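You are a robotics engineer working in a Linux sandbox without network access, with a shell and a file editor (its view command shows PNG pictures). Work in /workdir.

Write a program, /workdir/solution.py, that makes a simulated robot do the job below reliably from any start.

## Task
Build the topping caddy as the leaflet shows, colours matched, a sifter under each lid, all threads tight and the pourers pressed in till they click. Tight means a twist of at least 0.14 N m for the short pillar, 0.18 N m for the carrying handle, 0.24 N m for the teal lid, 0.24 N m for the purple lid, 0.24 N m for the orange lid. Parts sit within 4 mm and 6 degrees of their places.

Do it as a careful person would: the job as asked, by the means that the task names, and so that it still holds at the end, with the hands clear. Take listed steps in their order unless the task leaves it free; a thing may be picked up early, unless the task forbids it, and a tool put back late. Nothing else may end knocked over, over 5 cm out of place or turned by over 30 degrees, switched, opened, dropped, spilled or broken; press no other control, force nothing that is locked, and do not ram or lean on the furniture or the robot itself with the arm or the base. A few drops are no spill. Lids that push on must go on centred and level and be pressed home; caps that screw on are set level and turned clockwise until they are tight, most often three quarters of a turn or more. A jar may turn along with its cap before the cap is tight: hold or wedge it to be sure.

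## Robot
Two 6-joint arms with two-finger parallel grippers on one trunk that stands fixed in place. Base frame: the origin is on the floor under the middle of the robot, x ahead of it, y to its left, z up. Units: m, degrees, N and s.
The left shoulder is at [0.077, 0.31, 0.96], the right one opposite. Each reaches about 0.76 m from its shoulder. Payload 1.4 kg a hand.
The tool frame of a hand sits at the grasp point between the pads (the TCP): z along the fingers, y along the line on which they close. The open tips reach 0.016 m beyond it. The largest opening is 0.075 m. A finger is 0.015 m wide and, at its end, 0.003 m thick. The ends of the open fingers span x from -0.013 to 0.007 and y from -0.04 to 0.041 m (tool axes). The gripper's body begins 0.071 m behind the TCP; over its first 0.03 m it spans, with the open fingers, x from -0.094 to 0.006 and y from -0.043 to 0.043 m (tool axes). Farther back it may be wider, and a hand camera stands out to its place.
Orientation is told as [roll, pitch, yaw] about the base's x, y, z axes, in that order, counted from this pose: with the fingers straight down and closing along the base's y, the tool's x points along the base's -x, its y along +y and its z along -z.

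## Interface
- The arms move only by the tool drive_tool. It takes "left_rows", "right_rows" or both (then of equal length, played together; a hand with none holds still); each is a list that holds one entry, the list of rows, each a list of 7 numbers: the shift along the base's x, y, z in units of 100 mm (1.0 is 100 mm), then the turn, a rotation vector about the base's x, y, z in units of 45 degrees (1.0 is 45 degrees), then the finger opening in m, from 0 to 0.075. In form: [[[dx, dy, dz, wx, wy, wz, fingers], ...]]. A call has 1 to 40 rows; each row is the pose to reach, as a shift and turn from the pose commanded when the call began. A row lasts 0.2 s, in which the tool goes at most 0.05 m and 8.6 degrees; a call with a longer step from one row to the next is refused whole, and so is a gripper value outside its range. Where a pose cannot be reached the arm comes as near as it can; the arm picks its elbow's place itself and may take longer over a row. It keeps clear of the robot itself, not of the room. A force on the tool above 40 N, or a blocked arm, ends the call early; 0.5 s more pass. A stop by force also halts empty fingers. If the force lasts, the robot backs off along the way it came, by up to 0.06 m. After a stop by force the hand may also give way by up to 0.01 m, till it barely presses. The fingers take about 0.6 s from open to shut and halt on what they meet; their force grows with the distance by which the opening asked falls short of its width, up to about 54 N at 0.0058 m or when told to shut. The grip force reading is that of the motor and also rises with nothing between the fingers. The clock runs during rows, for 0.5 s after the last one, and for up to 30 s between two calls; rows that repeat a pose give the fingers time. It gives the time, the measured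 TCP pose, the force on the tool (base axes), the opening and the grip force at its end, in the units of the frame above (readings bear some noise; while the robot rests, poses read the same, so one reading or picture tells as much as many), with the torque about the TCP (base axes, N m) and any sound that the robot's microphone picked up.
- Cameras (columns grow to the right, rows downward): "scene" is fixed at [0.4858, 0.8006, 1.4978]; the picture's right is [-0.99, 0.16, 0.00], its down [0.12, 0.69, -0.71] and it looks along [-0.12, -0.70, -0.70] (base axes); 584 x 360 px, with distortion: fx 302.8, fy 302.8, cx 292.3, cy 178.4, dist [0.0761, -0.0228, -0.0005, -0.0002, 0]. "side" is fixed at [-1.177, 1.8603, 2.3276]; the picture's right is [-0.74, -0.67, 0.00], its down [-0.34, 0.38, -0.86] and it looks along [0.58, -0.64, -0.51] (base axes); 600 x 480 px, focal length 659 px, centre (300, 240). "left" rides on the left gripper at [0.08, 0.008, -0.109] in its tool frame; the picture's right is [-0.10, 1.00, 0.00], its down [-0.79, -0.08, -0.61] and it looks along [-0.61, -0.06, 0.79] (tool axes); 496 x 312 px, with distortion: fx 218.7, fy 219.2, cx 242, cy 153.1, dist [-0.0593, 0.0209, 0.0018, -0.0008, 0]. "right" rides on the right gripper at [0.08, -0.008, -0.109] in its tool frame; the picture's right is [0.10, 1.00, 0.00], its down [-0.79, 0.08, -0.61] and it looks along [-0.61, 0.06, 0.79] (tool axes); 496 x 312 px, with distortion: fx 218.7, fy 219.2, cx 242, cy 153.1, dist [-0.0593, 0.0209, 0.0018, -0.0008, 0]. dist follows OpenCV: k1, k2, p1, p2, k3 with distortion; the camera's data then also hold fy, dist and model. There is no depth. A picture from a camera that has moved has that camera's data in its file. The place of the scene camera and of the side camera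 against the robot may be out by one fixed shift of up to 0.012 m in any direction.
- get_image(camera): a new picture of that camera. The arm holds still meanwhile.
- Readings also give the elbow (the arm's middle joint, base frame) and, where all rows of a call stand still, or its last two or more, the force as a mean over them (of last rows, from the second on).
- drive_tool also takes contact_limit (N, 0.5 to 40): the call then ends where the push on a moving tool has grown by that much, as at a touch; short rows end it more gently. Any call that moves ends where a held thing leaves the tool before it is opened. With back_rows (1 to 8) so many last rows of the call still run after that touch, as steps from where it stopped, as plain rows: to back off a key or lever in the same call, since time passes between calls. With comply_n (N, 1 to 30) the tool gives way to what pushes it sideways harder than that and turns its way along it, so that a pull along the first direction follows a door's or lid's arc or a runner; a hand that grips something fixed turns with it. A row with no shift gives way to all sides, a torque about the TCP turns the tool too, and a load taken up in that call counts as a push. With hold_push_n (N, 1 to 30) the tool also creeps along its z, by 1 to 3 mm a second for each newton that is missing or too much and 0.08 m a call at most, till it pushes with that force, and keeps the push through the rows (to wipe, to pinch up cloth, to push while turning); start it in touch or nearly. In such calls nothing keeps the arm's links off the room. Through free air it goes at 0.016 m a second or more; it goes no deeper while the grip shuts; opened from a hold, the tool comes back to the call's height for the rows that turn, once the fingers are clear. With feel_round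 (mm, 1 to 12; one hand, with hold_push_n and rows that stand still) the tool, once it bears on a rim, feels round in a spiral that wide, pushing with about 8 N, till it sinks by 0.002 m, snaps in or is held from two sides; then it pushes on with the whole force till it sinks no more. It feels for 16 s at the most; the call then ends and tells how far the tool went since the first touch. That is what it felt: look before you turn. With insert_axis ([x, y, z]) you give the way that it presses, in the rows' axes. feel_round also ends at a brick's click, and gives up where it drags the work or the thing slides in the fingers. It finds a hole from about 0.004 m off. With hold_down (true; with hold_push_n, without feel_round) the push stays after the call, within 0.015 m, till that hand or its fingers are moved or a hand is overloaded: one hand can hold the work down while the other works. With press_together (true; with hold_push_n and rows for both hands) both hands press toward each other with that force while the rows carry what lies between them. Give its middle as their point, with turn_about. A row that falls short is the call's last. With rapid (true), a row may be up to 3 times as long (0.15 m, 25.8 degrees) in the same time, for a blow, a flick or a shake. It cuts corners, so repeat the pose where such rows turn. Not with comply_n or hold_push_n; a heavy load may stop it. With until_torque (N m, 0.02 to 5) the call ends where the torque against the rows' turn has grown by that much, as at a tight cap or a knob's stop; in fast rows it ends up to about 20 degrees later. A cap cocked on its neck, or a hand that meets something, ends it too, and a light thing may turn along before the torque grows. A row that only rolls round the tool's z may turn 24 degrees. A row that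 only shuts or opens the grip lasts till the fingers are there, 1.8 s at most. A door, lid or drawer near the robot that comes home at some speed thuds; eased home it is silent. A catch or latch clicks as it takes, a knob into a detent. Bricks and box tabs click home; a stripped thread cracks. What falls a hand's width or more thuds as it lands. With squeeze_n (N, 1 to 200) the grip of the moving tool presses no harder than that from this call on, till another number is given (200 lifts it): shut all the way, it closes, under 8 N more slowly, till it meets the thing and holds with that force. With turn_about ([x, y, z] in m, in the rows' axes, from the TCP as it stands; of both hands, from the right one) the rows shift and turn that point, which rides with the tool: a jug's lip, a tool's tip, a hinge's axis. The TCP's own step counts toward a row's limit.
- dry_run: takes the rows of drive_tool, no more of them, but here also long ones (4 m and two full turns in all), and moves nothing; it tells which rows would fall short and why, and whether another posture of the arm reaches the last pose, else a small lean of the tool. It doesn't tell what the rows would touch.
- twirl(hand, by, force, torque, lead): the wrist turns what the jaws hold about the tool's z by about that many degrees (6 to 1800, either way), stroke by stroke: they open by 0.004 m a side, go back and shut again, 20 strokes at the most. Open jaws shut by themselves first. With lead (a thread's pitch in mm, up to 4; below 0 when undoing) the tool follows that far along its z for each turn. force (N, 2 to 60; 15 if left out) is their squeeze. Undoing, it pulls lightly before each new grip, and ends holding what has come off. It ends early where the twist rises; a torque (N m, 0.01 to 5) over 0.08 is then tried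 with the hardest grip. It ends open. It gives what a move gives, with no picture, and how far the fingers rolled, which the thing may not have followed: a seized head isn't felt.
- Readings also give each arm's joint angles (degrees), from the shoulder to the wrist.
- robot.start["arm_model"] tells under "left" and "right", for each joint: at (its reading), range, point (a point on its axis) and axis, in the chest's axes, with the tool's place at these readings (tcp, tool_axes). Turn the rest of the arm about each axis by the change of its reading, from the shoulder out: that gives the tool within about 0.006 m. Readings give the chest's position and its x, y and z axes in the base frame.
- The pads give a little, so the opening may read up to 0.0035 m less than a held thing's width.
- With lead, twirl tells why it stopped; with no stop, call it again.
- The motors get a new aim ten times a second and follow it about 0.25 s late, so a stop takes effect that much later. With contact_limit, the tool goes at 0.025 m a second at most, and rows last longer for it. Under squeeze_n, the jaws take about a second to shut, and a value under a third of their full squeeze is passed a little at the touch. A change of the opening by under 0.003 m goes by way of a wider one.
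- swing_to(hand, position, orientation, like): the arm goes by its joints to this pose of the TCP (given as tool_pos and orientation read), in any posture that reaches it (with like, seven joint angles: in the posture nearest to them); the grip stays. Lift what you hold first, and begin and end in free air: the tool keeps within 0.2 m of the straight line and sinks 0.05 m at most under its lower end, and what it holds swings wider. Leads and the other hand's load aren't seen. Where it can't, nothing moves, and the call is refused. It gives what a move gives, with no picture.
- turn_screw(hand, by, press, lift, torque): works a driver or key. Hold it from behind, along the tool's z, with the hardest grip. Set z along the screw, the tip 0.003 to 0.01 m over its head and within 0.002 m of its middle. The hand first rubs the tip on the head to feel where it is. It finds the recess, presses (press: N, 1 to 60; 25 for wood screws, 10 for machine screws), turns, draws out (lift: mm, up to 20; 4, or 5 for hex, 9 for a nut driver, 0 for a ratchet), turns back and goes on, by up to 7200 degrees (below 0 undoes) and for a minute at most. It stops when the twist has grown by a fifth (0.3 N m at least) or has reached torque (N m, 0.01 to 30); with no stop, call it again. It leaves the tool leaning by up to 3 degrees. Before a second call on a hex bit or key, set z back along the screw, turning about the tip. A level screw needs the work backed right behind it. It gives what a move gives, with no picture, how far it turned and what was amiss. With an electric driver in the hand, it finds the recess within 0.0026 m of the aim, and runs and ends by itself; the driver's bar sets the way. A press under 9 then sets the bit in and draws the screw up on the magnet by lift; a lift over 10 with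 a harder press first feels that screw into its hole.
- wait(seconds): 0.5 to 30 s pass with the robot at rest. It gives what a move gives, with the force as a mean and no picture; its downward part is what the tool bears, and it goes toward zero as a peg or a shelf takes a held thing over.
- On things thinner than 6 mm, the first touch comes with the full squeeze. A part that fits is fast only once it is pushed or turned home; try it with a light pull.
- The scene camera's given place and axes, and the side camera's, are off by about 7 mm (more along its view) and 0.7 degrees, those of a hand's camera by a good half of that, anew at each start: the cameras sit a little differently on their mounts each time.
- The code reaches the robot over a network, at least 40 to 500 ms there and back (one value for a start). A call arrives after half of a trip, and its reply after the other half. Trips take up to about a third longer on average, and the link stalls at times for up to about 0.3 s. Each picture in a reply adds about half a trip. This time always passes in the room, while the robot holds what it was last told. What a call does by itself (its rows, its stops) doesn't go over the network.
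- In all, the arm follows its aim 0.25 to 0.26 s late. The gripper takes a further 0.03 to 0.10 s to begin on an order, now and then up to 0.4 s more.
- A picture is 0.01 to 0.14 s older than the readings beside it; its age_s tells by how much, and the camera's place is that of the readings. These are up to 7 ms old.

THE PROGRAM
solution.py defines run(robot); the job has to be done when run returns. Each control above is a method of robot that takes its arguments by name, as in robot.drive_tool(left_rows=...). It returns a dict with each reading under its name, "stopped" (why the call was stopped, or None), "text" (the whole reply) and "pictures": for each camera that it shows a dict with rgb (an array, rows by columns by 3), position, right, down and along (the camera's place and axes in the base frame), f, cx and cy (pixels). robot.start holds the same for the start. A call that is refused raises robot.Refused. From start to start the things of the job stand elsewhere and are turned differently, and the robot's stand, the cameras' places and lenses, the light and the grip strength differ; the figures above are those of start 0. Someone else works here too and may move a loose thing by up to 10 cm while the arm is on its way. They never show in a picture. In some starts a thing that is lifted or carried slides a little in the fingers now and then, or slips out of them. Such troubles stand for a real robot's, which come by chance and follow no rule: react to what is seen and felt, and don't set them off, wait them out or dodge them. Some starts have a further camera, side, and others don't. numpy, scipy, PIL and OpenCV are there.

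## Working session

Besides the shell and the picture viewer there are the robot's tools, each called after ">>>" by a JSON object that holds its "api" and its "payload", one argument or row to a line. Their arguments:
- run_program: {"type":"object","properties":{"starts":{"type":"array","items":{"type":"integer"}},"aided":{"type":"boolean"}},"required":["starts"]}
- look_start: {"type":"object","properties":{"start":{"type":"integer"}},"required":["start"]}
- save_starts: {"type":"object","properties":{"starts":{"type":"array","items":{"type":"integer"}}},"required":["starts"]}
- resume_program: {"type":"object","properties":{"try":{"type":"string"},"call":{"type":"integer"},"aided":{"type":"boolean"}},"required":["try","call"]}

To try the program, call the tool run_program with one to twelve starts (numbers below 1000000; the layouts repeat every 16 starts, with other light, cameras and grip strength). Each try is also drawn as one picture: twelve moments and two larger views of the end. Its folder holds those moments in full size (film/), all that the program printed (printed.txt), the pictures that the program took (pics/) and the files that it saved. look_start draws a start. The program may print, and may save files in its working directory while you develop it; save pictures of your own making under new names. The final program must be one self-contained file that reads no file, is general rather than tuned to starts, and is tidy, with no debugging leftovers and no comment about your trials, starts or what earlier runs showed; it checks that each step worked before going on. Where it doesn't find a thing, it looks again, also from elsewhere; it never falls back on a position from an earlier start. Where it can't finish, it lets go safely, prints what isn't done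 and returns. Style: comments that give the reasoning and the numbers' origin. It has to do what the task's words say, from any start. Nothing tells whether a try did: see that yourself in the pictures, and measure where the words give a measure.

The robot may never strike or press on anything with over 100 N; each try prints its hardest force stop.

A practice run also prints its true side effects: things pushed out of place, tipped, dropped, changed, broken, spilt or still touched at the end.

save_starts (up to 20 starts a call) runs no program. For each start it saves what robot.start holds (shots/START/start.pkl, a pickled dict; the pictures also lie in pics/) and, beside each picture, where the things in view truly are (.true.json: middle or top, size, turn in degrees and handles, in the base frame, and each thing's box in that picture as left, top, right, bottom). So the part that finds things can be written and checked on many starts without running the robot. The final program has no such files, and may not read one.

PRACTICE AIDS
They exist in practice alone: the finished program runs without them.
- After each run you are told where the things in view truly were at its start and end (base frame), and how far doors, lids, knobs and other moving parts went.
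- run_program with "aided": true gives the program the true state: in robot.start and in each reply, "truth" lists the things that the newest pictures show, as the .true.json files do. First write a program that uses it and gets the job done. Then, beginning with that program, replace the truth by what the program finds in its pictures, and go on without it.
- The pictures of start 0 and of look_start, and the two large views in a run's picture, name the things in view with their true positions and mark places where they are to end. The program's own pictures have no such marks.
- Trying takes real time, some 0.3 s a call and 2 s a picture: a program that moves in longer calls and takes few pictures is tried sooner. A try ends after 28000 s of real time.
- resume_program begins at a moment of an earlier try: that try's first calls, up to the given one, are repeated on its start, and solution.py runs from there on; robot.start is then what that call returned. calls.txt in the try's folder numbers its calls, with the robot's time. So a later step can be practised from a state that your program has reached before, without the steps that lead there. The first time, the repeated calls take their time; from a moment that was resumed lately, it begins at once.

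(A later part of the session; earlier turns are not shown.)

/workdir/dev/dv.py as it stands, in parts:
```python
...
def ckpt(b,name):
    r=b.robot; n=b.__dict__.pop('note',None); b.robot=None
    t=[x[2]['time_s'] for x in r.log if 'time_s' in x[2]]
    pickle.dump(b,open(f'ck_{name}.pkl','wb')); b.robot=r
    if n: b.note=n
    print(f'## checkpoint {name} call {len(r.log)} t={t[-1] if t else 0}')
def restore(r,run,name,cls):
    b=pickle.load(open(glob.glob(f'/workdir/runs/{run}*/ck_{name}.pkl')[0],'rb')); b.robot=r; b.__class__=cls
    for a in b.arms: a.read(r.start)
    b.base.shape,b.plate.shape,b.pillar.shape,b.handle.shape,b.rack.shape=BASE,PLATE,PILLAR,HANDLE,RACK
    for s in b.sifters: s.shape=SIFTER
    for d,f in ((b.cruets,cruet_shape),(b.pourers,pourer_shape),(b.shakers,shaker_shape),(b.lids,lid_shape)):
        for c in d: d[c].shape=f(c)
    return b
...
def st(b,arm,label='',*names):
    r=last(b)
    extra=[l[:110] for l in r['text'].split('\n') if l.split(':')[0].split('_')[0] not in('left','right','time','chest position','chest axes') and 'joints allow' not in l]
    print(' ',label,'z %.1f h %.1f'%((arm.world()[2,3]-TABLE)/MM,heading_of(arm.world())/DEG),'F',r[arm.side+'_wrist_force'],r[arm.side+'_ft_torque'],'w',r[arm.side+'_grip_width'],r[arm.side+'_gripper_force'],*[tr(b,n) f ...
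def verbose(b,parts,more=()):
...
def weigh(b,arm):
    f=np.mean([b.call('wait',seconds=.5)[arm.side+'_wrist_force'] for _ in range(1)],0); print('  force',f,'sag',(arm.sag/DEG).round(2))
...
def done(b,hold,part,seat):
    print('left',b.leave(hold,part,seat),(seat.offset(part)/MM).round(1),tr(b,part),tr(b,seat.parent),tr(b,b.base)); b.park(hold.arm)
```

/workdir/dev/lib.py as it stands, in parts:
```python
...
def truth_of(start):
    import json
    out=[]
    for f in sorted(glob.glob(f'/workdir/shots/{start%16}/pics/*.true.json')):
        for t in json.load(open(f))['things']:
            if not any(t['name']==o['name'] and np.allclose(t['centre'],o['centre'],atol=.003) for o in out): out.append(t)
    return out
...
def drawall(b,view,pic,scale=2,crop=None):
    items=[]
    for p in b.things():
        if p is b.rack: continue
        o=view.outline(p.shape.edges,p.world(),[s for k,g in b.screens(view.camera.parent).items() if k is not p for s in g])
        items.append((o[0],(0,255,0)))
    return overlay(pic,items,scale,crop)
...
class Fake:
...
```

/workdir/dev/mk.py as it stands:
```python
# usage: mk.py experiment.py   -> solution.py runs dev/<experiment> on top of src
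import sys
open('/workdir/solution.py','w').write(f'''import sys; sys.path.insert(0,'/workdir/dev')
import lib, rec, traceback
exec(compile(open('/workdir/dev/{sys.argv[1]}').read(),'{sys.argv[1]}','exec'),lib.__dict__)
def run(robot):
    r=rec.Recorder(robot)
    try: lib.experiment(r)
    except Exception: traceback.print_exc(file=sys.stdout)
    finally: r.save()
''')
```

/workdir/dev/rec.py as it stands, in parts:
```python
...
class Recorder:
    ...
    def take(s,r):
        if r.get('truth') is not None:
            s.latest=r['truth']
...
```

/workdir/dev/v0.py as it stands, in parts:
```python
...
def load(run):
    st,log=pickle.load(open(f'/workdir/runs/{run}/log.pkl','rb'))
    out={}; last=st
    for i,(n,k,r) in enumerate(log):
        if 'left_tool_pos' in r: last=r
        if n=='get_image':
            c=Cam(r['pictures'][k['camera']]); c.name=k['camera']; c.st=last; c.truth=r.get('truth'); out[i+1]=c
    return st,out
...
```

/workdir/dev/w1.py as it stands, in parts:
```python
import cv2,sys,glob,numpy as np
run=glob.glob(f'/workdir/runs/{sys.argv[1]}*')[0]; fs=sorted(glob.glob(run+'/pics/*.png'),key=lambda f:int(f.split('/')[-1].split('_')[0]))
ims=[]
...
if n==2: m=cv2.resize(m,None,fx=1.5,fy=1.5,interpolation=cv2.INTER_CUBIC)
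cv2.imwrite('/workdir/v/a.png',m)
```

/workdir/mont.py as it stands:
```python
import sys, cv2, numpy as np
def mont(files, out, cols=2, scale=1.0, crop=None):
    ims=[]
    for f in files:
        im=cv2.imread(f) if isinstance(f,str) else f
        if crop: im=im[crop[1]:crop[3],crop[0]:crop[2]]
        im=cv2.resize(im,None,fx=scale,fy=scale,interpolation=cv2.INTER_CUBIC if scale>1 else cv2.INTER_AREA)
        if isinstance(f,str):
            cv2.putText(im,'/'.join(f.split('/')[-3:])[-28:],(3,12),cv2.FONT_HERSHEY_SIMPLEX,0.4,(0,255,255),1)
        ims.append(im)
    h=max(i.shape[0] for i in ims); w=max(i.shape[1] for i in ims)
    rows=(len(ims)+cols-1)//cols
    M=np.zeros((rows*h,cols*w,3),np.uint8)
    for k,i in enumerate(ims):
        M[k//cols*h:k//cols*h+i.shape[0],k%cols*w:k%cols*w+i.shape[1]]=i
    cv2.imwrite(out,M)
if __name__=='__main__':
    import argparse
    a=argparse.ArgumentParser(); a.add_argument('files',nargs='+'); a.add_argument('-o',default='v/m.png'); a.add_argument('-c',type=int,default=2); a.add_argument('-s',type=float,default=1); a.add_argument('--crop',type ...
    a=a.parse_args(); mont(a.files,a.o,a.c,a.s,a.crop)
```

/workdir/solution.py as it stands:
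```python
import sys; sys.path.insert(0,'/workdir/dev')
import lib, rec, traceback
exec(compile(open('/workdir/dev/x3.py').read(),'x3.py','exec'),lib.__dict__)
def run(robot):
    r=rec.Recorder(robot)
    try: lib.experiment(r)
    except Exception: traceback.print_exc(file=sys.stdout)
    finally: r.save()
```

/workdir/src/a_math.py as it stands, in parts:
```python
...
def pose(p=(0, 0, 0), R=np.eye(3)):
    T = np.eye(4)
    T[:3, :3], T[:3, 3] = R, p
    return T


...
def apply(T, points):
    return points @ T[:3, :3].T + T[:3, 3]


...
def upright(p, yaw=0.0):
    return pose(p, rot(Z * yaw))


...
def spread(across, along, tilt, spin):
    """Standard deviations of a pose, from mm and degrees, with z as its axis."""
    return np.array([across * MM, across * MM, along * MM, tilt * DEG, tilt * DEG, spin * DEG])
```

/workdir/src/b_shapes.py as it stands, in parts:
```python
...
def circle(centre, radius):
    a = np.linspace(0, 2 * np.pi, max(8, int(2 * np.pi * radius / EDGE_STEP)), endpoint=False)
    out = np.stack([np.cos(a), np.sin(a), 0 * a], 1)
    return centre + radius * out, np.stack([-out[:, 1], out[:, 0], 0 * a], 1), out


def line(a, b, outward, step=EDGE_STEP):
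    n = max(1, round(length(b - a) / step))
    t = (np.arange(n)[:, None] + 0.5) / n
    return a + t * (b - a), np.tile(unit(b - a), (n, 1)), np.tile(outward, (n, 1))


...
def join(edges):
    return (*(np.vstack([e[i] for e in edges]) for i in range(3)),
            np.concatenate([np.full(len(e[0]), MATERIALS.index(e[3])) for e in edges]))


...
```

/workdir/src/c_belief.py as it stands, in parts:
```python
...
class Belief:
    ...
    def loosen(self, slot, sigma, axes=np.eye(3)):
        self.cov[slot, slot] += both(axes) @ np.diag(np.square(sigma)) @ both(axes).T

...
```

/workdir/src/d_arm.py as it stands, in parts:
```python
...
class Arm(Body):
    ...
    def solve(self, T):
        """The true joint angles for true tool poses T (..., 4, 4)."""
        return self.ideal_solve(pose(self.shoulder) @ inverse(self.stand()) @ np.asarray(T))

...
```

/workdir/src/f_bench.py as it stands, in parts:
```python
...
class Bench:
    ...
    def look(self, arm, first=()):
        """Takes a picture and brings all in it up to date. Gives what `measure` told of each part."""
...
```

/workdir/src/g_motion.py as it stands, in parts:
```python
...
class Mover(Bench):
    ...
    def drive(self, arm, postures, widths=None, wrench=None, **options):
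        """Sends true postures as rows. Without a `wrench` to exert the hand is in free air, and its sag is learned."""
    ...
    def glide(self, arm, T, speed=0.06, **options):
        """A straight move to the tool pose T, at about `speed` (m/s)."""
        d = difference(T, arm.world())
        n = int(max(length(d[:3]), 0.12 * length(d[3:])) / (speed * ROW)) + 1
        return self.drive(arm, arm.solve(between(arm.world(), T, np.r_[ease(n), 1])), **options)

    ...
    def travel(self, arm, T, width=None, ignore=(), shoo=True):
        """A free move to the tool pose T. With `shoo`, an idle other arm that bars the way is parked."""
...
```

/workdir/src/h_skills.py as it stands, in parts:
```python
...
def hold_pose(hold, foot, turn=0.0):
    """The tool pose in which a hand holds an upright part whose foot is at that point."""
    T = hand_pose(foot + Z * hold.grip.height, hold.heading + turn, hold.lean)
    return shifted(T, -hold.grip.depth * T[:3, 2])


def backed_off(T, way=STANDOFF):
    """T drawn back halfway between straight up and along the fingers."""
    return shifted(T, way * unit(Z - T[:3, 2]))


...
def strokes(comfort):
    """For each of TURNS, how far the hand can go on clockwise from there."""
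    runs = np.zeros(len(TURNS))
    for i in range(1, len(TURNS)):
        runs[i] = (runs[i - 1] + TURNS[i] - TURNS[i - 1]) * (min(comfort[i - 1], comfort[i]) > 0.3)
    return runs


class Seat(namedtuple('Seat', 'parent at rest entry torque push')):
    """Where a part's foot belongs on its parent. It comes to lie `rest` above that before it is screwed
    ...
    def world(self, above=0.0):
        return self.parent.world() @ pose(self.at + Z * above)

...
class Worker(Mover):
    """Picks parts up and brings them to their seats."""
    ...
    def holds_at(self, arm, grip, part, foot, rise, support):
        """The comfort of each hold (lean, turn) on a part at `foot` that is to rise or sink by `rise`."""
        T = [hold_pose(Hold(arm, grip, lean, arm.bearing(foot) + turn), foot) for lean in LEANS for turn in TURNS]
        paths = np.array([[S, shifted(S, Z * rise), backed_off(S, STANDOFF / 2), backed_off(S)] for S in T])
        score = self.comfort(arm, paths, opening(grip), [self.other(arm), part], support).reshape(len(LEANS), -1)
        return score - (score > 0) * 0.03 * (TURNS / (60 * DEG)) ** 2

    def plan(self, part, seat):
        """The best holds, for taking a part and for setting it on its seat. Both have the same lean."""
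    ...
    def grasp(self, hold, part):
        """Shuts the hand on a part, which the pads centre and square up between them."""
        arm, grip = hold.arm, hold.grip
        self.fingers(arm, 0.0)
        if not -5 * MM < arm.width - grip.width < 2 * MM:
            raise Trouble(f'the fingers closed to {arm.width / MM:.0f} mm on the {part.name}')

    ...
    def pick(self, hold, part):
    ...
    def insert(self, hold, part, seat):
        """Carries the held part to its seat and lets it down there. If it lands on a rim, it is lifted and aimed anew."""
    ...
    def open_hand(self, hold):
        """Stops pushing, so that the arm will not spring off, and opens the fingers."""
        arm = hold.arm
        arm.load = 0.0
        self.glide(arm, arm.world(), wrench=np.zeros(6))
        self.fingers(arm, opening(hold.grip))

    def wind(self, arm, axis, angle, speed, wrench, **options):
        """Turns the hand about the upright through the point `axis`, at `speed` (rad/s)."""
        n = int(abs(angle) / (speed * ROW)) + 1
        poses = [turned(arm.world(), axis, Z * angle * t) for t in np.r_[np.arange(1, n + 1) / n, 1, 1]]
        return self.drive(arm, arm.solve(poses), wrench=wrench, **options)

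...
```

```bash
cd /workdir/dev; cat > x3.py <<'E'
def experiment(r):
    b=restore(r,'025_start0','snug',Worker); arm=b.right; sh=b.shakers['purple']; part=b.lids['purple']
    hold=Hold(arm,GRIPS['lid'][0],45*DEG,55*DEG); b.open_hand(hold); b.glide(arm,backed_off(arm.world()))
    part.put(sh,pose(Z*78*MM),spread(.3,1,.3,15)); sh.put(b.base,pose(np.r_[POCKETS['purple'],11]*MM),spread(1.5,.3,.5,15)); b.belief.loosen(b.base.slot,spread(2,0,0,1))
    verbose(b,[part,sh]); b.look(arm); b.travel(arm,backed_off(hold_pose(hold,part.world()[:3,3]))); b.look(arm); print(tr(b,sh),tr(b,part))
    b.glide(arm,hold_pose(hold,part.world()[:3,3]),.04); b.grasp(hold,part); ckpt(b,'wedge')
    d=np.array([np.cos(22*DEG),np.sin(22*DEG),0]); t=0
    for F,P in ((4,10),(4,10),(7,12),(7,12),(7,12),(10,15),(10,15),(10,15),(13,18),(13,18),(13,18),(16,20),(16,20)):
        rep=b.wind(arm,arm.world()[:3,3]+6*MM*arm.world()[:3,2],-6*DEG,20*DEG,np.r_[F*d-Z*P,0,0,-t]); t=max(0,rep['right_ft_torque'][2]); st(b,arm,'f %d'%F,sh,b.plate,b.base)
    b.open_hand(hold); b.glide(arm,backed_off(arm.world())); st(b,arm,'end',sh,b.plate,b.base)
E
python3 mk.py x3.py
```

```text
(no output)
```

>>> {"api": "resume_program", "payload": {
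  "try": "025_start0",
  "call": 530,
  "aided": true
}}

```text
start 0: the program ran to its end; ended at 1250 s after 24 calls; force stops 0; side effects: none; picture: runs/026_start0/film.png
truly, at the start (base frame, m): caddy base middle [0.478, 0.062, 0.757], turned -89.0 degrees; guard plate middle [0.588, 0.402, 0.751], turned -92.0 degrees; green cruet middle [0.737, -0.113, 0.807], turned -141.0 degrees; red cruet middle [0.732, -0.255, 0.807], turned -139.0 degrees; yellow cruet middle [0.621, -0.153, 0.807], turned -144.0 degrees; teal shaker middle [0.45, 0.37, 0.784], turned -65.0 degrees; sifter insert middle [0.342, 0.268, 0.749], turned -85.0 degrees; purple shaker middle [0.449, 0.497, 0.784], turned -83.0 degrees; sifter insert middle [0.349, 0.351, 0.749], turned -70.0 degrees; orange shaker middle [0.423, 0.251, 0.784], turned -62.0 degrees; sifter insert middle [0.371, 0.483, 0.749], turned -46.0 degrees; short pillar middle [0.449, -0.102, 0.768], turned -113.0 degrees; carrying handle middle [0.535, -0.32, 0.813], turned -90.0 degrees; green pourer middle [0.535, -0.26, 0.776], turned -90.0 degrees; red pourer middle [0.535, -0.14, 0.776], turned -90.0 degrees; yellow pourer middle [0.535, -0.2, 0.776], turned -90.0 degrees
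truly, at the end (base frame, m): caddy base middle [0.488, 0.059, 0.757], turned -86.0 degrees; guard plate middle [0.487, 0.059, 0.801], turned -86.0 degrees; green cruet middle [0.737, -0.113, 0.807], turned -141.0 degrees; red cruet middle [0.732, -0.255, 0.807], turned -139.0 degrees; yellow cruet middle [0.621, -0.153, 0.807], turned -144.0 degrees; teal shaker middle [0.45, 0.37, 0.784], turned -65.0 degrees; purple shaker middle [0.435, 0.056, 0.796], turned -33.0 degrees; sifter insert middle [0.349, 0.351, 0.749], turned -70.0 degrees; orange shaker middle [0.423, 0.251, 0.784], turned -62.0 degrees; sifter insert middle [0.371, 0.483, 0.749], turned -46.0 degrees; carrying handle middle [0.488, 0.059, 0.879], turned 20.0 degrees; green pourer middle [0.535, -0.26, 0.776], turned -90.0 degrees; red pourer middle [0.535, -0.14, 0.776], turned -90.0 degrees; yellow pourer middle [0.535, -0.2, 0.776], turned -90.0 degrees; teal lid middle [0.349, -0.194, 0.751], turned -118.0 degrees; purple lid middle [0.435, 0.056, 0.842], turned -85.0 degrees
    see r purple lid 77/84 s 1.7 [-2.1  1.5  1.8  0.1  0.8 -0.9]
    see r purple lid 83/86 s 1.5 [-1.5 -0.2  1.1 -0.6 -0.1 -1.1]
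[434  56 796] 36.0 0 [434  56 842] -14.0 0
## checkpoint wedge call 8 t=1222.7
  f 4 z 107.8 h 49.0 F [-1.0, -0.5, 9.3] [-0.07, 0.23, 0.04] w 0.0514 54.1 [436  56 796] 30.0 0 [487  59 801] -86.0 0 [487  59 757] -86.0 0 ['stops so far: 24']
  f 4 z 107.4 h 43.2 F [-2.2, -0.1, 9.8] [-0.13, 0.22, 0.07] w 0.0514 54.0 [437  56 796] 24.0 0 [487  59 801] -86.0 0 [487  59 757] -86.0 0 ['stops so far: 24']
  f 7 z 107.6 h 37.7 F [-6.8, -2.3, 12.0] [-0.09, 0.22, 0.18] w 0.0514 54.4 [437  56 796] 19.0 0 [487  59 801] -86.0 0 [487  59 757] -86.0 0 ['stops so far: 24']
  f 7 z 107.8 h 31.8 F [-6.8, -2.8, 11.6] [-0.07, 0.14, 0.15] w 0.0514 53.3 [437  56 796] 13.0 1 [487  59 801] -86.0 0 [487  59 757] -86.0 0 ['stops so far: 24']
  f 7 z 107.9 h 26.1 F [-6.3, -3.6, 11.1] [-0.16, 0.2, 0.15] w 0.0514 54.0 [437  56 796] 7.0 1 [487  59 801] -86.0 0 [487  59 757] -86.0 0 ['stops so far: 24']
  f 10 z 107.6 h 20.6 F [-9.1, -4.8, 14.7] [-0.1, 0.1, 0.14] w 0.0514 53.8 [437  56 796] 2.0 1 [487  59 801] -86.0 0 [487  59 757] -86.0 0 ['stops so far: 24']
  f 10 z 107.9 h 15.1 F [-9.2, -4.5, 15.2] [-0.06, 0.12, 0.11] w 0.0514 53.9 [438  57 797] -3.0 2 [487  59 801] -86.0 0 [487  59 757] -86.0 0 ['stops so far: 24']
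  f 10 z 108.2 h 9.6 F [-8.3, -3.8, 13.9] [-0.08, 0.23, 0.16] w 0.0514 54.0 [438  57 797] -9.0 3 [487  59 801] -86.0 0 [487  59 757] -86.0 0 ['stops so far: 24']
  f 13 z 107.8 h 4.6 F [-11.7, -4.8, 16.8] [-0.2, 0.08, 0.2] w 0.0514 53.9 [438  56 797] -13.0 4 [487  59 801] -86.0 0 [487  59 757] -86.0 0 ['stops so far: 24']
  f 13 z 108.0 h -0.3 F [-12.4, -5.5, 17.0] [-0.27, 0.11, 0.26] w 0.0514 54.3 [438  57 797] -18.0 4 [487  59 801] -86.0 0 [487  59 757] -86.0 0 ['stops so far: 24']
  f 13 z 107.7 h -5.5 F [-12.8, -4.3, 18.2] [-0.23, 0.11, 0.2] w 0.0514 54.1 [438  56 798] -23.0 5 [487  59 801] -86.0 0 [487  59 757] -86.0 0 ['stops so far: 24']
  f 16 z 107.2 h -10.2 F [-14.6, -5.4, 19.9] [-0.36, 0.11, 0.26] w 0.0513 54.2 [438  56 798] -27.0 6 [487  59 801] -86.0 0 [487  59 757] -86.0 0 ['stops so far: 24']
  f 16 z 106.8 h -15.1 F [-14.2, -5.4, 20.0] [-0.31, 0.22, 0.19] w 0.0514 53.8 [438  56 798] -32.0 6 [487  59 801] -86.0 0 [488  59 757] -86.0 0 ['stops so far: 24']
  end z 146.6 h -14.8 F [0.3, 0.9, -1.1] [0.02, -0.03, 0.0] w 0.0654 0.1 [435  56 796] -33.0 0 [487  59 801] -86.0 0 [488  59 757] -86.0 0 ['stops so far: 24']
```

```bash
cd /workdir/dev; cat >> dv.py <<'E'
def watch(b):
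    """saves an overlay for each look"""
    os.makedirs('ov',exist_ok=True); old=b.note
    def note(what,*a):
        old(what,*a)
        if what=='look':
            pic=b.robot.log[-1][2]['pictures'][a[0].camera.parent.side]
            cv2.imwrite('ov/%03d.jpg'%len(b.robot.log),drawall(b,a[0],pic))
    b.note=note
def job(b,part,seat,more=()):
    verbose(b,[part],more); watch(b); take,give=b.plan(part,seat); b.pick(take,part); weigh(b,take.arm); b.insert(give,part,seat); return give
E
cat > x3.py <<'E'
def experiment(r):
    b=restore(r,'022_start0','sifter',Worker)
    part=cr=b.cruets['yellow']; seat=Seat(b.base,np.r_[POCKETS['yellow'],11]*MM,0,43*MM,0,0)
    done(b,job(b,part,seat),part,seat); ckpt(b,'cruet')
    part=b.pourers['yellow']; seat=Seat(cr,Z*120.3*MM,10*MM,14*MM,0,0)
    give=job(b,part,seat); arm=give.arm; ckpt(b,'pourer'); T0=arm.world()
    for f in (2,4,6,8,10,12,14,17,20):
        rep=b.drive(arm,arm.solve([arm.world()]*3),wrench=np.r_[0,0,-f,0,0,0]); st(b,arm,'push %d'%f,part,cr)
        if 'click' in rep['text']: print({k:v for k,v in rep.items() if 'click' in str(v) and k!='text'}); break
    done(b,give,part,seat); ckpt(b,'pressed')
E
python3 mk.py x3.py
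```

```text
(no output)
```

>>> {"api": "resume_program", "payload": {
  "try": "022_start0",
  "call": 405,
  "aided": true
}}

```text
start 0: the program ran to its end; ended at 1058 s after 60 calls; force stops 0; side effects: none; picture: runs/027_start0/film.png
truly, at the start (base frame, m): caddy base middle [0.478, 0.062, 0.757], turned -89.0 degrees; guard plate middle [0.588, 0.402, 0.751], turned -92.0 degrees; green cruet middle [0.737, -0.113, 0.807], turned -141.0 degrees; red cruet middle [0.732, -0.255, 0.807], turned -139.0 degrees; yellow cruet middle [0.621, -0.153, 0.807], turned -144.0 degrees; teal shaker middle [0.45, 0.37, 0.784], turned -65.0 degrees; sifter insert middle [0.342, 0.268, 0.749], turned -85.0 degrees; purple shaker middle [0.449, 0.497, 0.784], turned -83.0 degrees; sifter insert middle [0.349, 0.351, 0.749], turned -70.0 degrees; orange shaker middle [0.423, 0.251, 0.784], turned -62.0 degrees; sifter insert middle [0.371, 0.483, 0.749], turned -46.0 degrees; short pillar middle [0.449, -0.102, 0.768], turned -113.0 degrees; carrying handle middle [0.535, -0.32, 0.813], turned -90.0 degrees; green pourer middle [0.535, -0.26, 0.776], turned -90.0 degrees; red pourer middle [0.535, -0.14, 0.776], turned -90.0 degrees; yellow pourer middle [0.535, -0.2, 0.776], turned -90.0 degrees
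truly, at the end (base frame, m): caddy base middle [0.486, 0.058, 0.757], turned -85.0 degrees; guard plate middle [0.486, 0.058, 0.801], turned -84.0 degrees; green cruet middle [0.737, -0.113, 0.807], turned -141.0 degrees; red cruet middle [0.732, -0.255, 0.807], turned -139.0 degrees; yellow cruet middle [0.545, -0.015, 0.819], turned -131.0 degrees; teal shaker middle [0.45, 0.37, 0.784], turned -65.0 degrees; sifter insert middle [0.436, 0.053, 0.841], turned -38.0 degrees; purple shaker middle [0.435, 0.053, 0.796], turned -61.0 degrees; sifter insert middle [0.349, 0.351, 0.749], turned -70.0 degrees; orange shaker middle [0.423, 0.251, 0.784], turned -62.0 degrees; sifter insert middle [0.371, 0.483, 0.749], turned -46.0 degrees; carrying handle middle [0.486, 0.058, 0.879], turned 22.0 degrees; green pourer middle [0.535, -0.26, 0.776], turned -90.0 degrees; red pourer middle [0.535, -0.14, 0.776], turned -90.0 degrees; yellow pourer middle [0.545, -0.015, 0.903], turned -70.0 degrees; teal lid middle [0.349, -0.194, 0.751], turned -118.0 degrees
  0.6 -0.2  0.4  0.5]
    doubt 0.68 at -143
    see l yellow cruet 53/60 s 2.3 [-3.4  1.1  1.2  0.5 -0.5 -2.1]
    doubt 0.40 at -162
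    see l yellow cruet 52/57 s 2.3 [-3.4  0.4  0.2  0.3 -0.2  0.3]
    see l yellow cruet 11/16 s 1.5 [-1.4 -0.7 -0.  -0.1  0.1  0. ]
    lowered [0.4 0.9 0.6] [544 -15 820] -132.0 0 [486  58 757] -85.0 0
    see r yellow cruet 81/90 s 3.1 [-3.7 -1.1  0.1 -0.1  0.1 -0. ]
left True [ 0.5 -0.8 -0.1] [544 -16 819] -132.0 0 [486  58 757] -85.0 0 [486  58 757] -85.0 0
## checkpoint cruet call 23 t=995.5
plan yellow pourer 0.99 right h 24 lean 38 head 11 -> 30
    see r yellow pourer 46/49 s 0.6 [-0.6 -0.   0.3  0.  -0.1 -0.1]
    see r yellow pourer 26/47 s 0.4 [ 0.4  0.1 -0.   0.1 -0.  -0.2]
  force [ 0.8 -0.4 -0.8] sag [ 0.07 -0.27  0.29 -0.48  0.51  0.17]
    see r yellow pourer 39/45 s 2.9 [ 4.2  2.4 -3.  -1.3  1.9  2.8]
    doubt 1.27 at -144
    doubt 1.19 at -145
    doubt 1.16 at -146
    lowered [ 1.9 -0.3  8.7] [541 -17 912] -71.0 4 [543 -16 820] -132.0 0
## checkpoint pourer call 46 t=1034.4
  push 2 z 164.6 h 30.3 F [-0.4, 0.1, 0.9] [0.01, 0.02, -0.01] w 0.0243 54.4 [539 -19 904] -71.0 3 [542 -17 820] -131.0 3 ['heard: snap']
  push 4 z 164.0 h 30.4 F [-5.7, -3.2, 3.1] [-0.04, 0.06, 0.03] w 0.0243 54.5 [539 -19 904] -71.0 3 [542 -16 820] -131.0 3 
  push 6 z 163.8 h 30.4 F [-0.2, 0.3, 6.6] [-0.08, 0.07, -0.07] w 0.0243 53.8 [539 -18 904] -71.0 2 [542 -16 820] -131.0 2 
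  push 8 z 163.2 h 30.4 F [-1.4, -0.4, 7.9] [0.01, 0.04, 0.02] w 0.0243 54.4 [540 -18 904] -71.0 2 [543 -16 820] -131.0 2 
  push 10 z 162.6 h 30.5 F [-0.5, 0.3, 9.0] [-0.01, 0.11, -0.01] w 0.0243 53.8 [541 -17 904] -71.0 2 [543 -16 820] -131.0 2 
  push 12 z 161.0 h 30.7 F [-4.3, -1.7, 11.6] [0.12, 0.03, 0.05] w 0.0245 54.1 [544 -15 903] -71.0 0 [545 -15 819] -131.0 0 
  push 14 z 161.0 h 30.8 F [-2.3, -0.8, 14.2] [0.1, -0.01, -0.02] w 0.0245 54.3 [545 -15 903] -70.0 0 [545 -15 819] -131.0 0 
  push 17 z 160.0 h 30.9 F [-2.0, -0.4, 17.2] [0.18, -0.02, -0.07] w 0.0245 54.1 [545 -14 903] -70.0 0 [545 -14 819] -131.0 0 
  push 20 z 163.8 h 31.2 F [1.2, 1.2, -0.2] [0.09, -0.09, 0.01] w 0.0245 53.9 [546 -13 903] -70.0 1 [546 -14 820] -130.0 1 ['stops so far: 1', 'stopped in row 3 (right hand): the arm was blocked; the commanded pose is now the measured one']
    see r yellow pourer 58/64 s 3.4 [-7.4 -4.8  2.6  0.2  0.  -0.5]
left True [ 4.6 -0.8 -1.5] [545 -15 903] -70.0 0 [545 -15 819] -131.0 0 [486  58 757] -85.0 0
## checkpoint pressed call 60 t=1057.7
```

```bash
cd /workdir; ls runs/027_start0/ov | tr '\n' ' '; cat > dev/ov.py <<'E'
import cv2,sys,glob,numpy as np
# ov.py RUN i[:x0,y0,x1,y1] ...   (crop in the flipped 2x picture)
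run=glob.glob(f'/workdir/runs/{sys.argv[1]}*')[0]; ims=[]
for a in sys.argv[2:]:
    i,*c=a.split(':'); im=cv2.imread(f'{run}/ov/{int(i):03d}.jpg'); x0,y0,x1,y1=map(int,c[0].split(',')) if c else (236,150,756,624)
    im=cv2.resize(im[y0:y1,x0:x1],(520,474)); cv2.putText(im,i,(4,14),0,.5,(0,0,255)); ims.append(im)
while len(ims)%3: ims.append(ims[0]*0)
cv2.imwrite('/workdir/v/a.png',np.vstack([np.hstack(ims[i:i+3]) for i in range(0,len(ims),3)]))
E
rm -f v/*.png; python3 dev/ov.py 027 $(ls runs/027_start0/ov | sed 's/.jpg//' | tail -10 | head -6)
```

```text
002.jpg 007.jpg 010.jpg 012.jpg 014.jpg 017.jpg 022.jpg 025.jpg 030.jpg 033.jpg 035.jpg 037.jpg 039.jpg 041.jpg 045.jpg 059.jpg 
```

View /workdir/v/a.png

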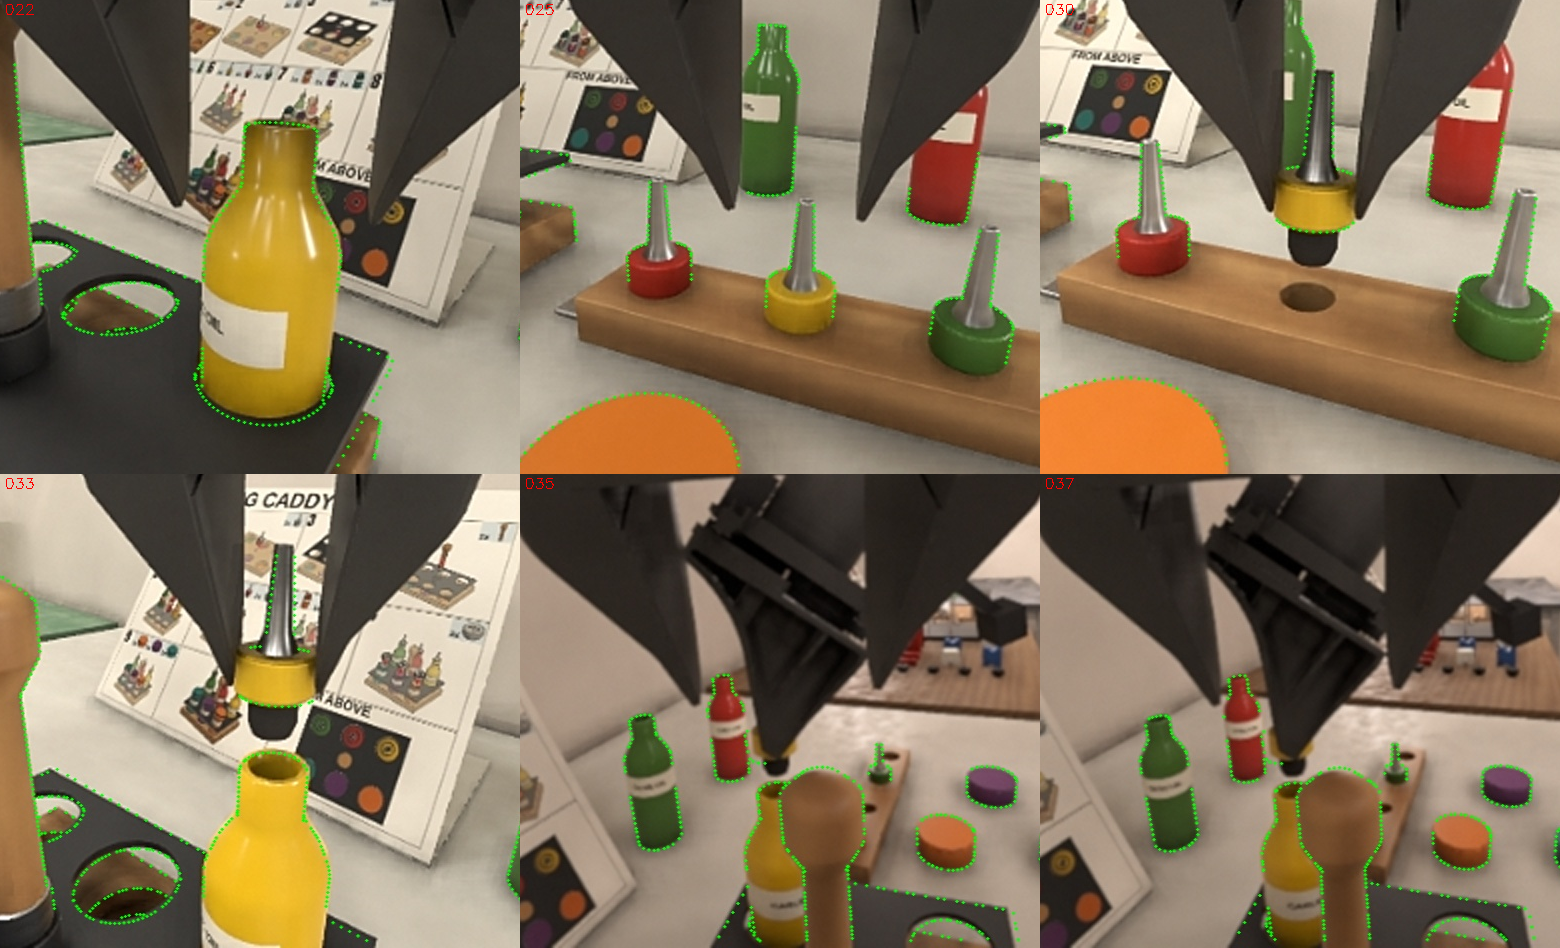

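```bash
cd /workdir/dev; cat > scan.py <<'E'
from lib import *
import sys,time
s0=pickle.load(open('/workdir/shots/0/start.pkl','rb')); r=Fake(); r.start=s0; b=Worker(r)
for p in b.parts: p.known=True; p.local=pose([3,3,.74])
def at(p,parent,xyz): p.parent=parent; p.local=pose(np.array(xyz)*MM)
def away(p): p.parent=None; p.local=pose([3,3,.74])
def row(S): return ''.join('.' if v<=0 else str(min(9,int(v*10))) for v in S)
def scan(x,y,yaw):
    for p in b.parts: away(p)
    b.base.local=upright([x,y,TABLE],yaw*DEG); at(b.plate,b.base,(0,0,50.3)); at(b.handle,b.base,(0,0,72.3)); out=[]
    def test(arm,p,parent,xyz,rise,g=0,run=False):
        foot=apply(parent.world(),np.array(xyz)*MM); S=b.holds_at(arm,GRIPS[p.shape.kind][g],p,foot,rise,parent)
        out.append(row([strokes(s).max()/(150*DEG) for s in S]) if run else row(S.max(1))); at(p,parent,xyz)
    for c in ('red','green','yellow'): test(b.right,b.cruets[c],b.base,(*POCKETS[c],11),.058,1)
    for c in ('red','green','yellow'): test(b.right,b.pourers[c],b.cruets[c],(0,0,121),.029)
    if 'all' in sys.argv:
        for c in ('purple','orange','teal'): test(b.left,b.shakers[c],b.base,(*POCKETS[c],11),.058)
        for c,s in zip(('purple','orange','teal'),b.sifters): test(b.left,s,b.shakers[c],(0,0,79.4),.023)
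        for c in ('purple','teal','orange'): test(b.right,b.lids[c],b.shakers[c],(0,0,81),.06,run=True)
    print('%.2f %5.2f %4d'%(x,y,yaw),*out,flush=True)
for a in sys.argv[1:]:
    if a!='all':
        for x,y,yaw in product(*[map(float,v.split(',')) for v in a.split('/')]): scan(x,y,yaw)
E
echo "               cruet r,g,y | pourer r,g,y | shaker p,o,t | sifter p,o,t | lid p,t,o (stroke/15deg)"; time (python3 scan.py all .41,.44/-.04,.0/-90,-105,-120 > /tmp/a & python3 scan.py all .47/-.04,0/-90,-105,-120 .41,.44/.04/-105,-120,-135 > /tmp/b; wait); cat /tmp/a /tmp/b
```

```text
               cruet r,g,y | pourer r,g,y | shaker p,o,t | sifter p,o,t | lid p,t,o (stroke/15deg)
0.41 -0.04  -90 ..84...36761 ...599999980 899999999999 ..9964566765 ...999999999 799999999999 62....67893. ..666677891. 66566677893. 970.49999995 0.7999999993 999999999997 10...356662. 42553666221. 22435999772.
0.41 -0.04 -105 1.84.1376771 ...299999980 999999999999 ..9964677776 ...799999999 999999999999 62....77893. 63666676661. 66656677893. 85..59999994 709999999983 999999999998 31...355551. 123534551100 33235976552.
0.41 -0.04 -120 458424787771 ...299999780 999999999999 349957898977 ...799998895 999999999999 5.....77893. 76666666663. 66666677893. 4...59999995 799999999992 999999999998 430..244440. ..26344200.. 44235764442.
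0.41  0.00  -90 ...4..045761 ....89999980 559999999999 ...954557766 ....99999999 349999999999 64....67893. 66666677892. 65566677893. 970.59999991 859999999991 999999999995 11...366661. 1.563665221. 121359997770
0.41  0.00 -105 ..34.1577771 ....59589980 999999999999 ..6954577777 ....99999999 899999999999 63....77893. 76666677661. 66666677893. 84..59999990 899999999893 999999999996 31...254551. ..3634441100 332359766530
0.41  0.00 -120 1.6426888773 ....99999680 999999999999 ..9956799987 ....99963675 999999999999 3.....77893. 76666677783. 76666677893. 3...59999995 99999999999. 999999999998 430..233440. ...323330... 442357644430
0.44 -0.04  -90 ...4...25761 ....99999980 3.9999999999 ...964556765 ....99999999 1.9999999999 64....67893. ...66677893. 65566677893. 96..59999998 ...999999998 999999999998 10...3667621 135636662211 222459987660
0.44 -0.04 -105 ..04..376771 ....69899980 899999999999 ..4954567776 ....99999999 699999999999 63....77893. 6.666677893. 66656677893. 84..59999998 1.9999999997 999999999998 21...3556511 ..5635552201 223359999830
0.44 -0.04 -120 0.54.3777771 ....89999880 999999999999 ..8955688977 ....99955696 999999999999 4.....77893. 16666677893. 66666677893. 3...59999998 669999999997 999999999998 420..3344400 ...533441100 442249999840
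0.44  0.00  -90 ...1...15661 .....9999980 ..9999999999 ...653456776 .....9999999 ..9999999999 63....67893. 63666677893. 65666677893. 96..59999998 4.9999999998 999999999998 10...3566621 ..5635552211 221359997770
0.44  0.00 -105 ...2..267771 .....9678980 549999999999 ...754567777 .....9979999 339999999999 62....77893. 46666667893. 66656677893. 73..49999998 899999999996 999999999998 31...2455511 ...434441000 332349999880
0.44  0.00 -120 ...2.2677771 .....9799640 899999999999 ...746789987 .....9953435 799999999999 2.....77893. 76666677893. 76666677893. 2...59999997 999999999993 999999999998 23...1344400 ....23320... 441359999980
0.47 -0.04  -90 ...0...03761 .....9999981 ..0999999999 ...651256665 ....09999999 ..3999999999 63....67893. ...46677893. 65566677893. 6...59999998 ...799999998 999999999998 1....3676622 ..5636663322 222359987760
0.47 -0.04 -105 ...1..046771 .....9589980 2.9999999999 ...654567777 .....9999999 1.9999999999 62....77893. ...66667893. 66666677893. 81..59999998 ...999999998 999999999998 21...3465511 ...634552211 223349998881
0.47 -0.04 -120 ...2.1477771 .....9678680 799999999999 ...655688877 .....9966777 689999999999 3.....77893. ..666677893. 66666677893. 2...59999998 3.9999999998 999999999998 32...2344400 ...333430000 342249999981
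0.47  0.00  -90 ........2761 .....6699980 ...999999999 ....51355775 .....9999999 ...999999999 62....67893. ..166677893. 66656677893. 96..59999998 ..0999999998 999999999998 10...3666622 ...535562111 224359997771
0.47  0.00 -105 .......36771 .....1648680 ..8999999999 ....44567777 .....5967899 ..9999999999 61....77893. 12666667893. 66656677893. 71..59999998 5.9999999998 999999999998 10...3455511 ....34440000 332359999981
0.47  0.00 -120 ......377771 .....2569660 429999999999 ...135689977 .....6962545 209999999999 1.....77893. 66666677893. 76666677893. 1...59999997 799999999998 999999999998 0....2344400 ....1222.000 442359999981
0.41  0.04 -105 ...2..376771 .....9676780 669999999999 ...654678877 .....9957888 459999999999 61....77893. 76666667551. 66656677893. 72..59999991 99999999998. 999999999994 31...234451. ...333440000 332349755550
0.41  0.04 -120 ...204787776 .....9999620 999999999999 ...547899988 .....9952005 899999999999 2.....77893. 76666677661. 76666677893. 2...59999995 99999999999. 999999999996 12...12334.. ....2222.... 44235774444.
0.41  0.04 -135 ...249999988 .....9999642 999999999999 ..1579999998 ....39969961 999999999999 2.....77893. 7666667789.. 76666677893. 2...59999995 99999999997. 999999999998 0....01222.. ....2011.... 55235563222.
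0.44  0.04 -105 ......146771 ......515580 1.9999999999 ....34567877 .....4954699 ..9999999999 60....77893. 76666667893. 66656677893. 61..59999998 999999999995 999999999997 1....2445511 ....23330000 332359999981
0.44  0.04 -120 .....1577776 .....2689620 559999999999 ...036699987 .....7962112 449999999999 2.....77893. 76666677893. 76666677893. 2...59999995 999999999990 999999999998 .....1334400 ....0122.... 442349999871
0.44  0.04 -135 ....26999988 .....9999622 899999999999 ...248999998 .....9962842 799999999999 3.....77893. 76666677893. 76666677893. 3...49999996 999999999990 999999999998 .....02223.. .....0110... 55535995446.
real	0m44.984s
user	1m24.475s
sys	0m1.666s
```

```bash
cd /workdir/dev; cat > lay2.py <<'E'
from lib import *
ims=[]
for s in range(16):
    im=np.full((400,330,3),255,np.uint8); f=lambda p:(int((p[0]-.27)*560),int((.36-p[1])*520))
    T=truth_of(s)
    for t in T:
        n=t['name']; c=t['centre']; r={'cruet':23,'shaker':23,'insert':21,'lid':26,'pillar':13,'handle':16,'pourer':13}.get(n.split()[-1])
        col={'cruet':(0,160,0),'shaker':(160,0,160),'insert':(120,120,120),'lid':(255,0,0),'pillar':(0,0,0)}.get(n.split()[-1],(0,120,200))
        if r: cv2.circle(im,f(c),int(r*.54),col,-1)
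        else: cv2.polylines(im,[np.array([f(p) for p in apply(upright(c,t['yaw']*DEG),np.c_[BOARD,np.zeros(4)]*MM)])],True,(0,120,200),2)
    cv2.polylines(im,[np.array([f(p) for p in apply(upright([.43,-.03,0],-103*DEG),np.c_[BOARD,np.zeros(4)]*MM)])],True,(0,0,255),1)
    cv2.line(im,f((.3,1)),f((.3,-1)),(0,0,0)); cv2.putText(im,str(s),(290,390),0,.6,(0,0,0)); ims.append(im)
    print(s,[(t['name'][:8],t['centre'][:2]) for t in T if 'pourer' in t['name'] or 'handle' in t['name']])
cv2.imwrite('/workdir/v/a.png',cv2.resize(np.vstack([np.hstack(ims[i:i+6]+[ims[0]*0]*(i+6-16)) for i in range(0,16,6)]),None,fx=.8,fy=.8,interpolation=cv2.INTER_AREA))
E
rm -f ../v/*.png; python3 lay2.py | head -6
```

```text
0 [('carrying', [0.535, -0.32]), ('green po', [0.535, -0.26]), ('red pour', [0.535, -0.14]), ('yellow p', [0.535, -0.2])]
1 [('carrying', [0.535, -0.32]), ('green po', [0.535, -0.26]), ('red pour', [0.535, -0.14]), ('yellow p', [0.535, -0.2])]
2 [('carrying', [0.535, -0.32]), ('green po', [0.535, -0.26]), ('red pour', [0.535, -0.14]), ('yellow p', [0.535, -0.2])]
3 [('carrying', [0.535, -0.32]), ('green po', [0.535, -0.26]), ('red pour', [0.535, -0.14]), ('yellow p', [0.535, -0.2])]
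4 [('carrying', [0.535, -0.32]), ('green po', [0.535, -0.26]), ('red pour', [0.535, -0.14]), ('yellow p', [0.535, -0.2])]
5 [('carrying', [0.535, -0.27]), ('green po', [0.535, -0.21]), ('red pour', [0.535, -0.09]), ('yellow p', [0.535, -0.15])]
```

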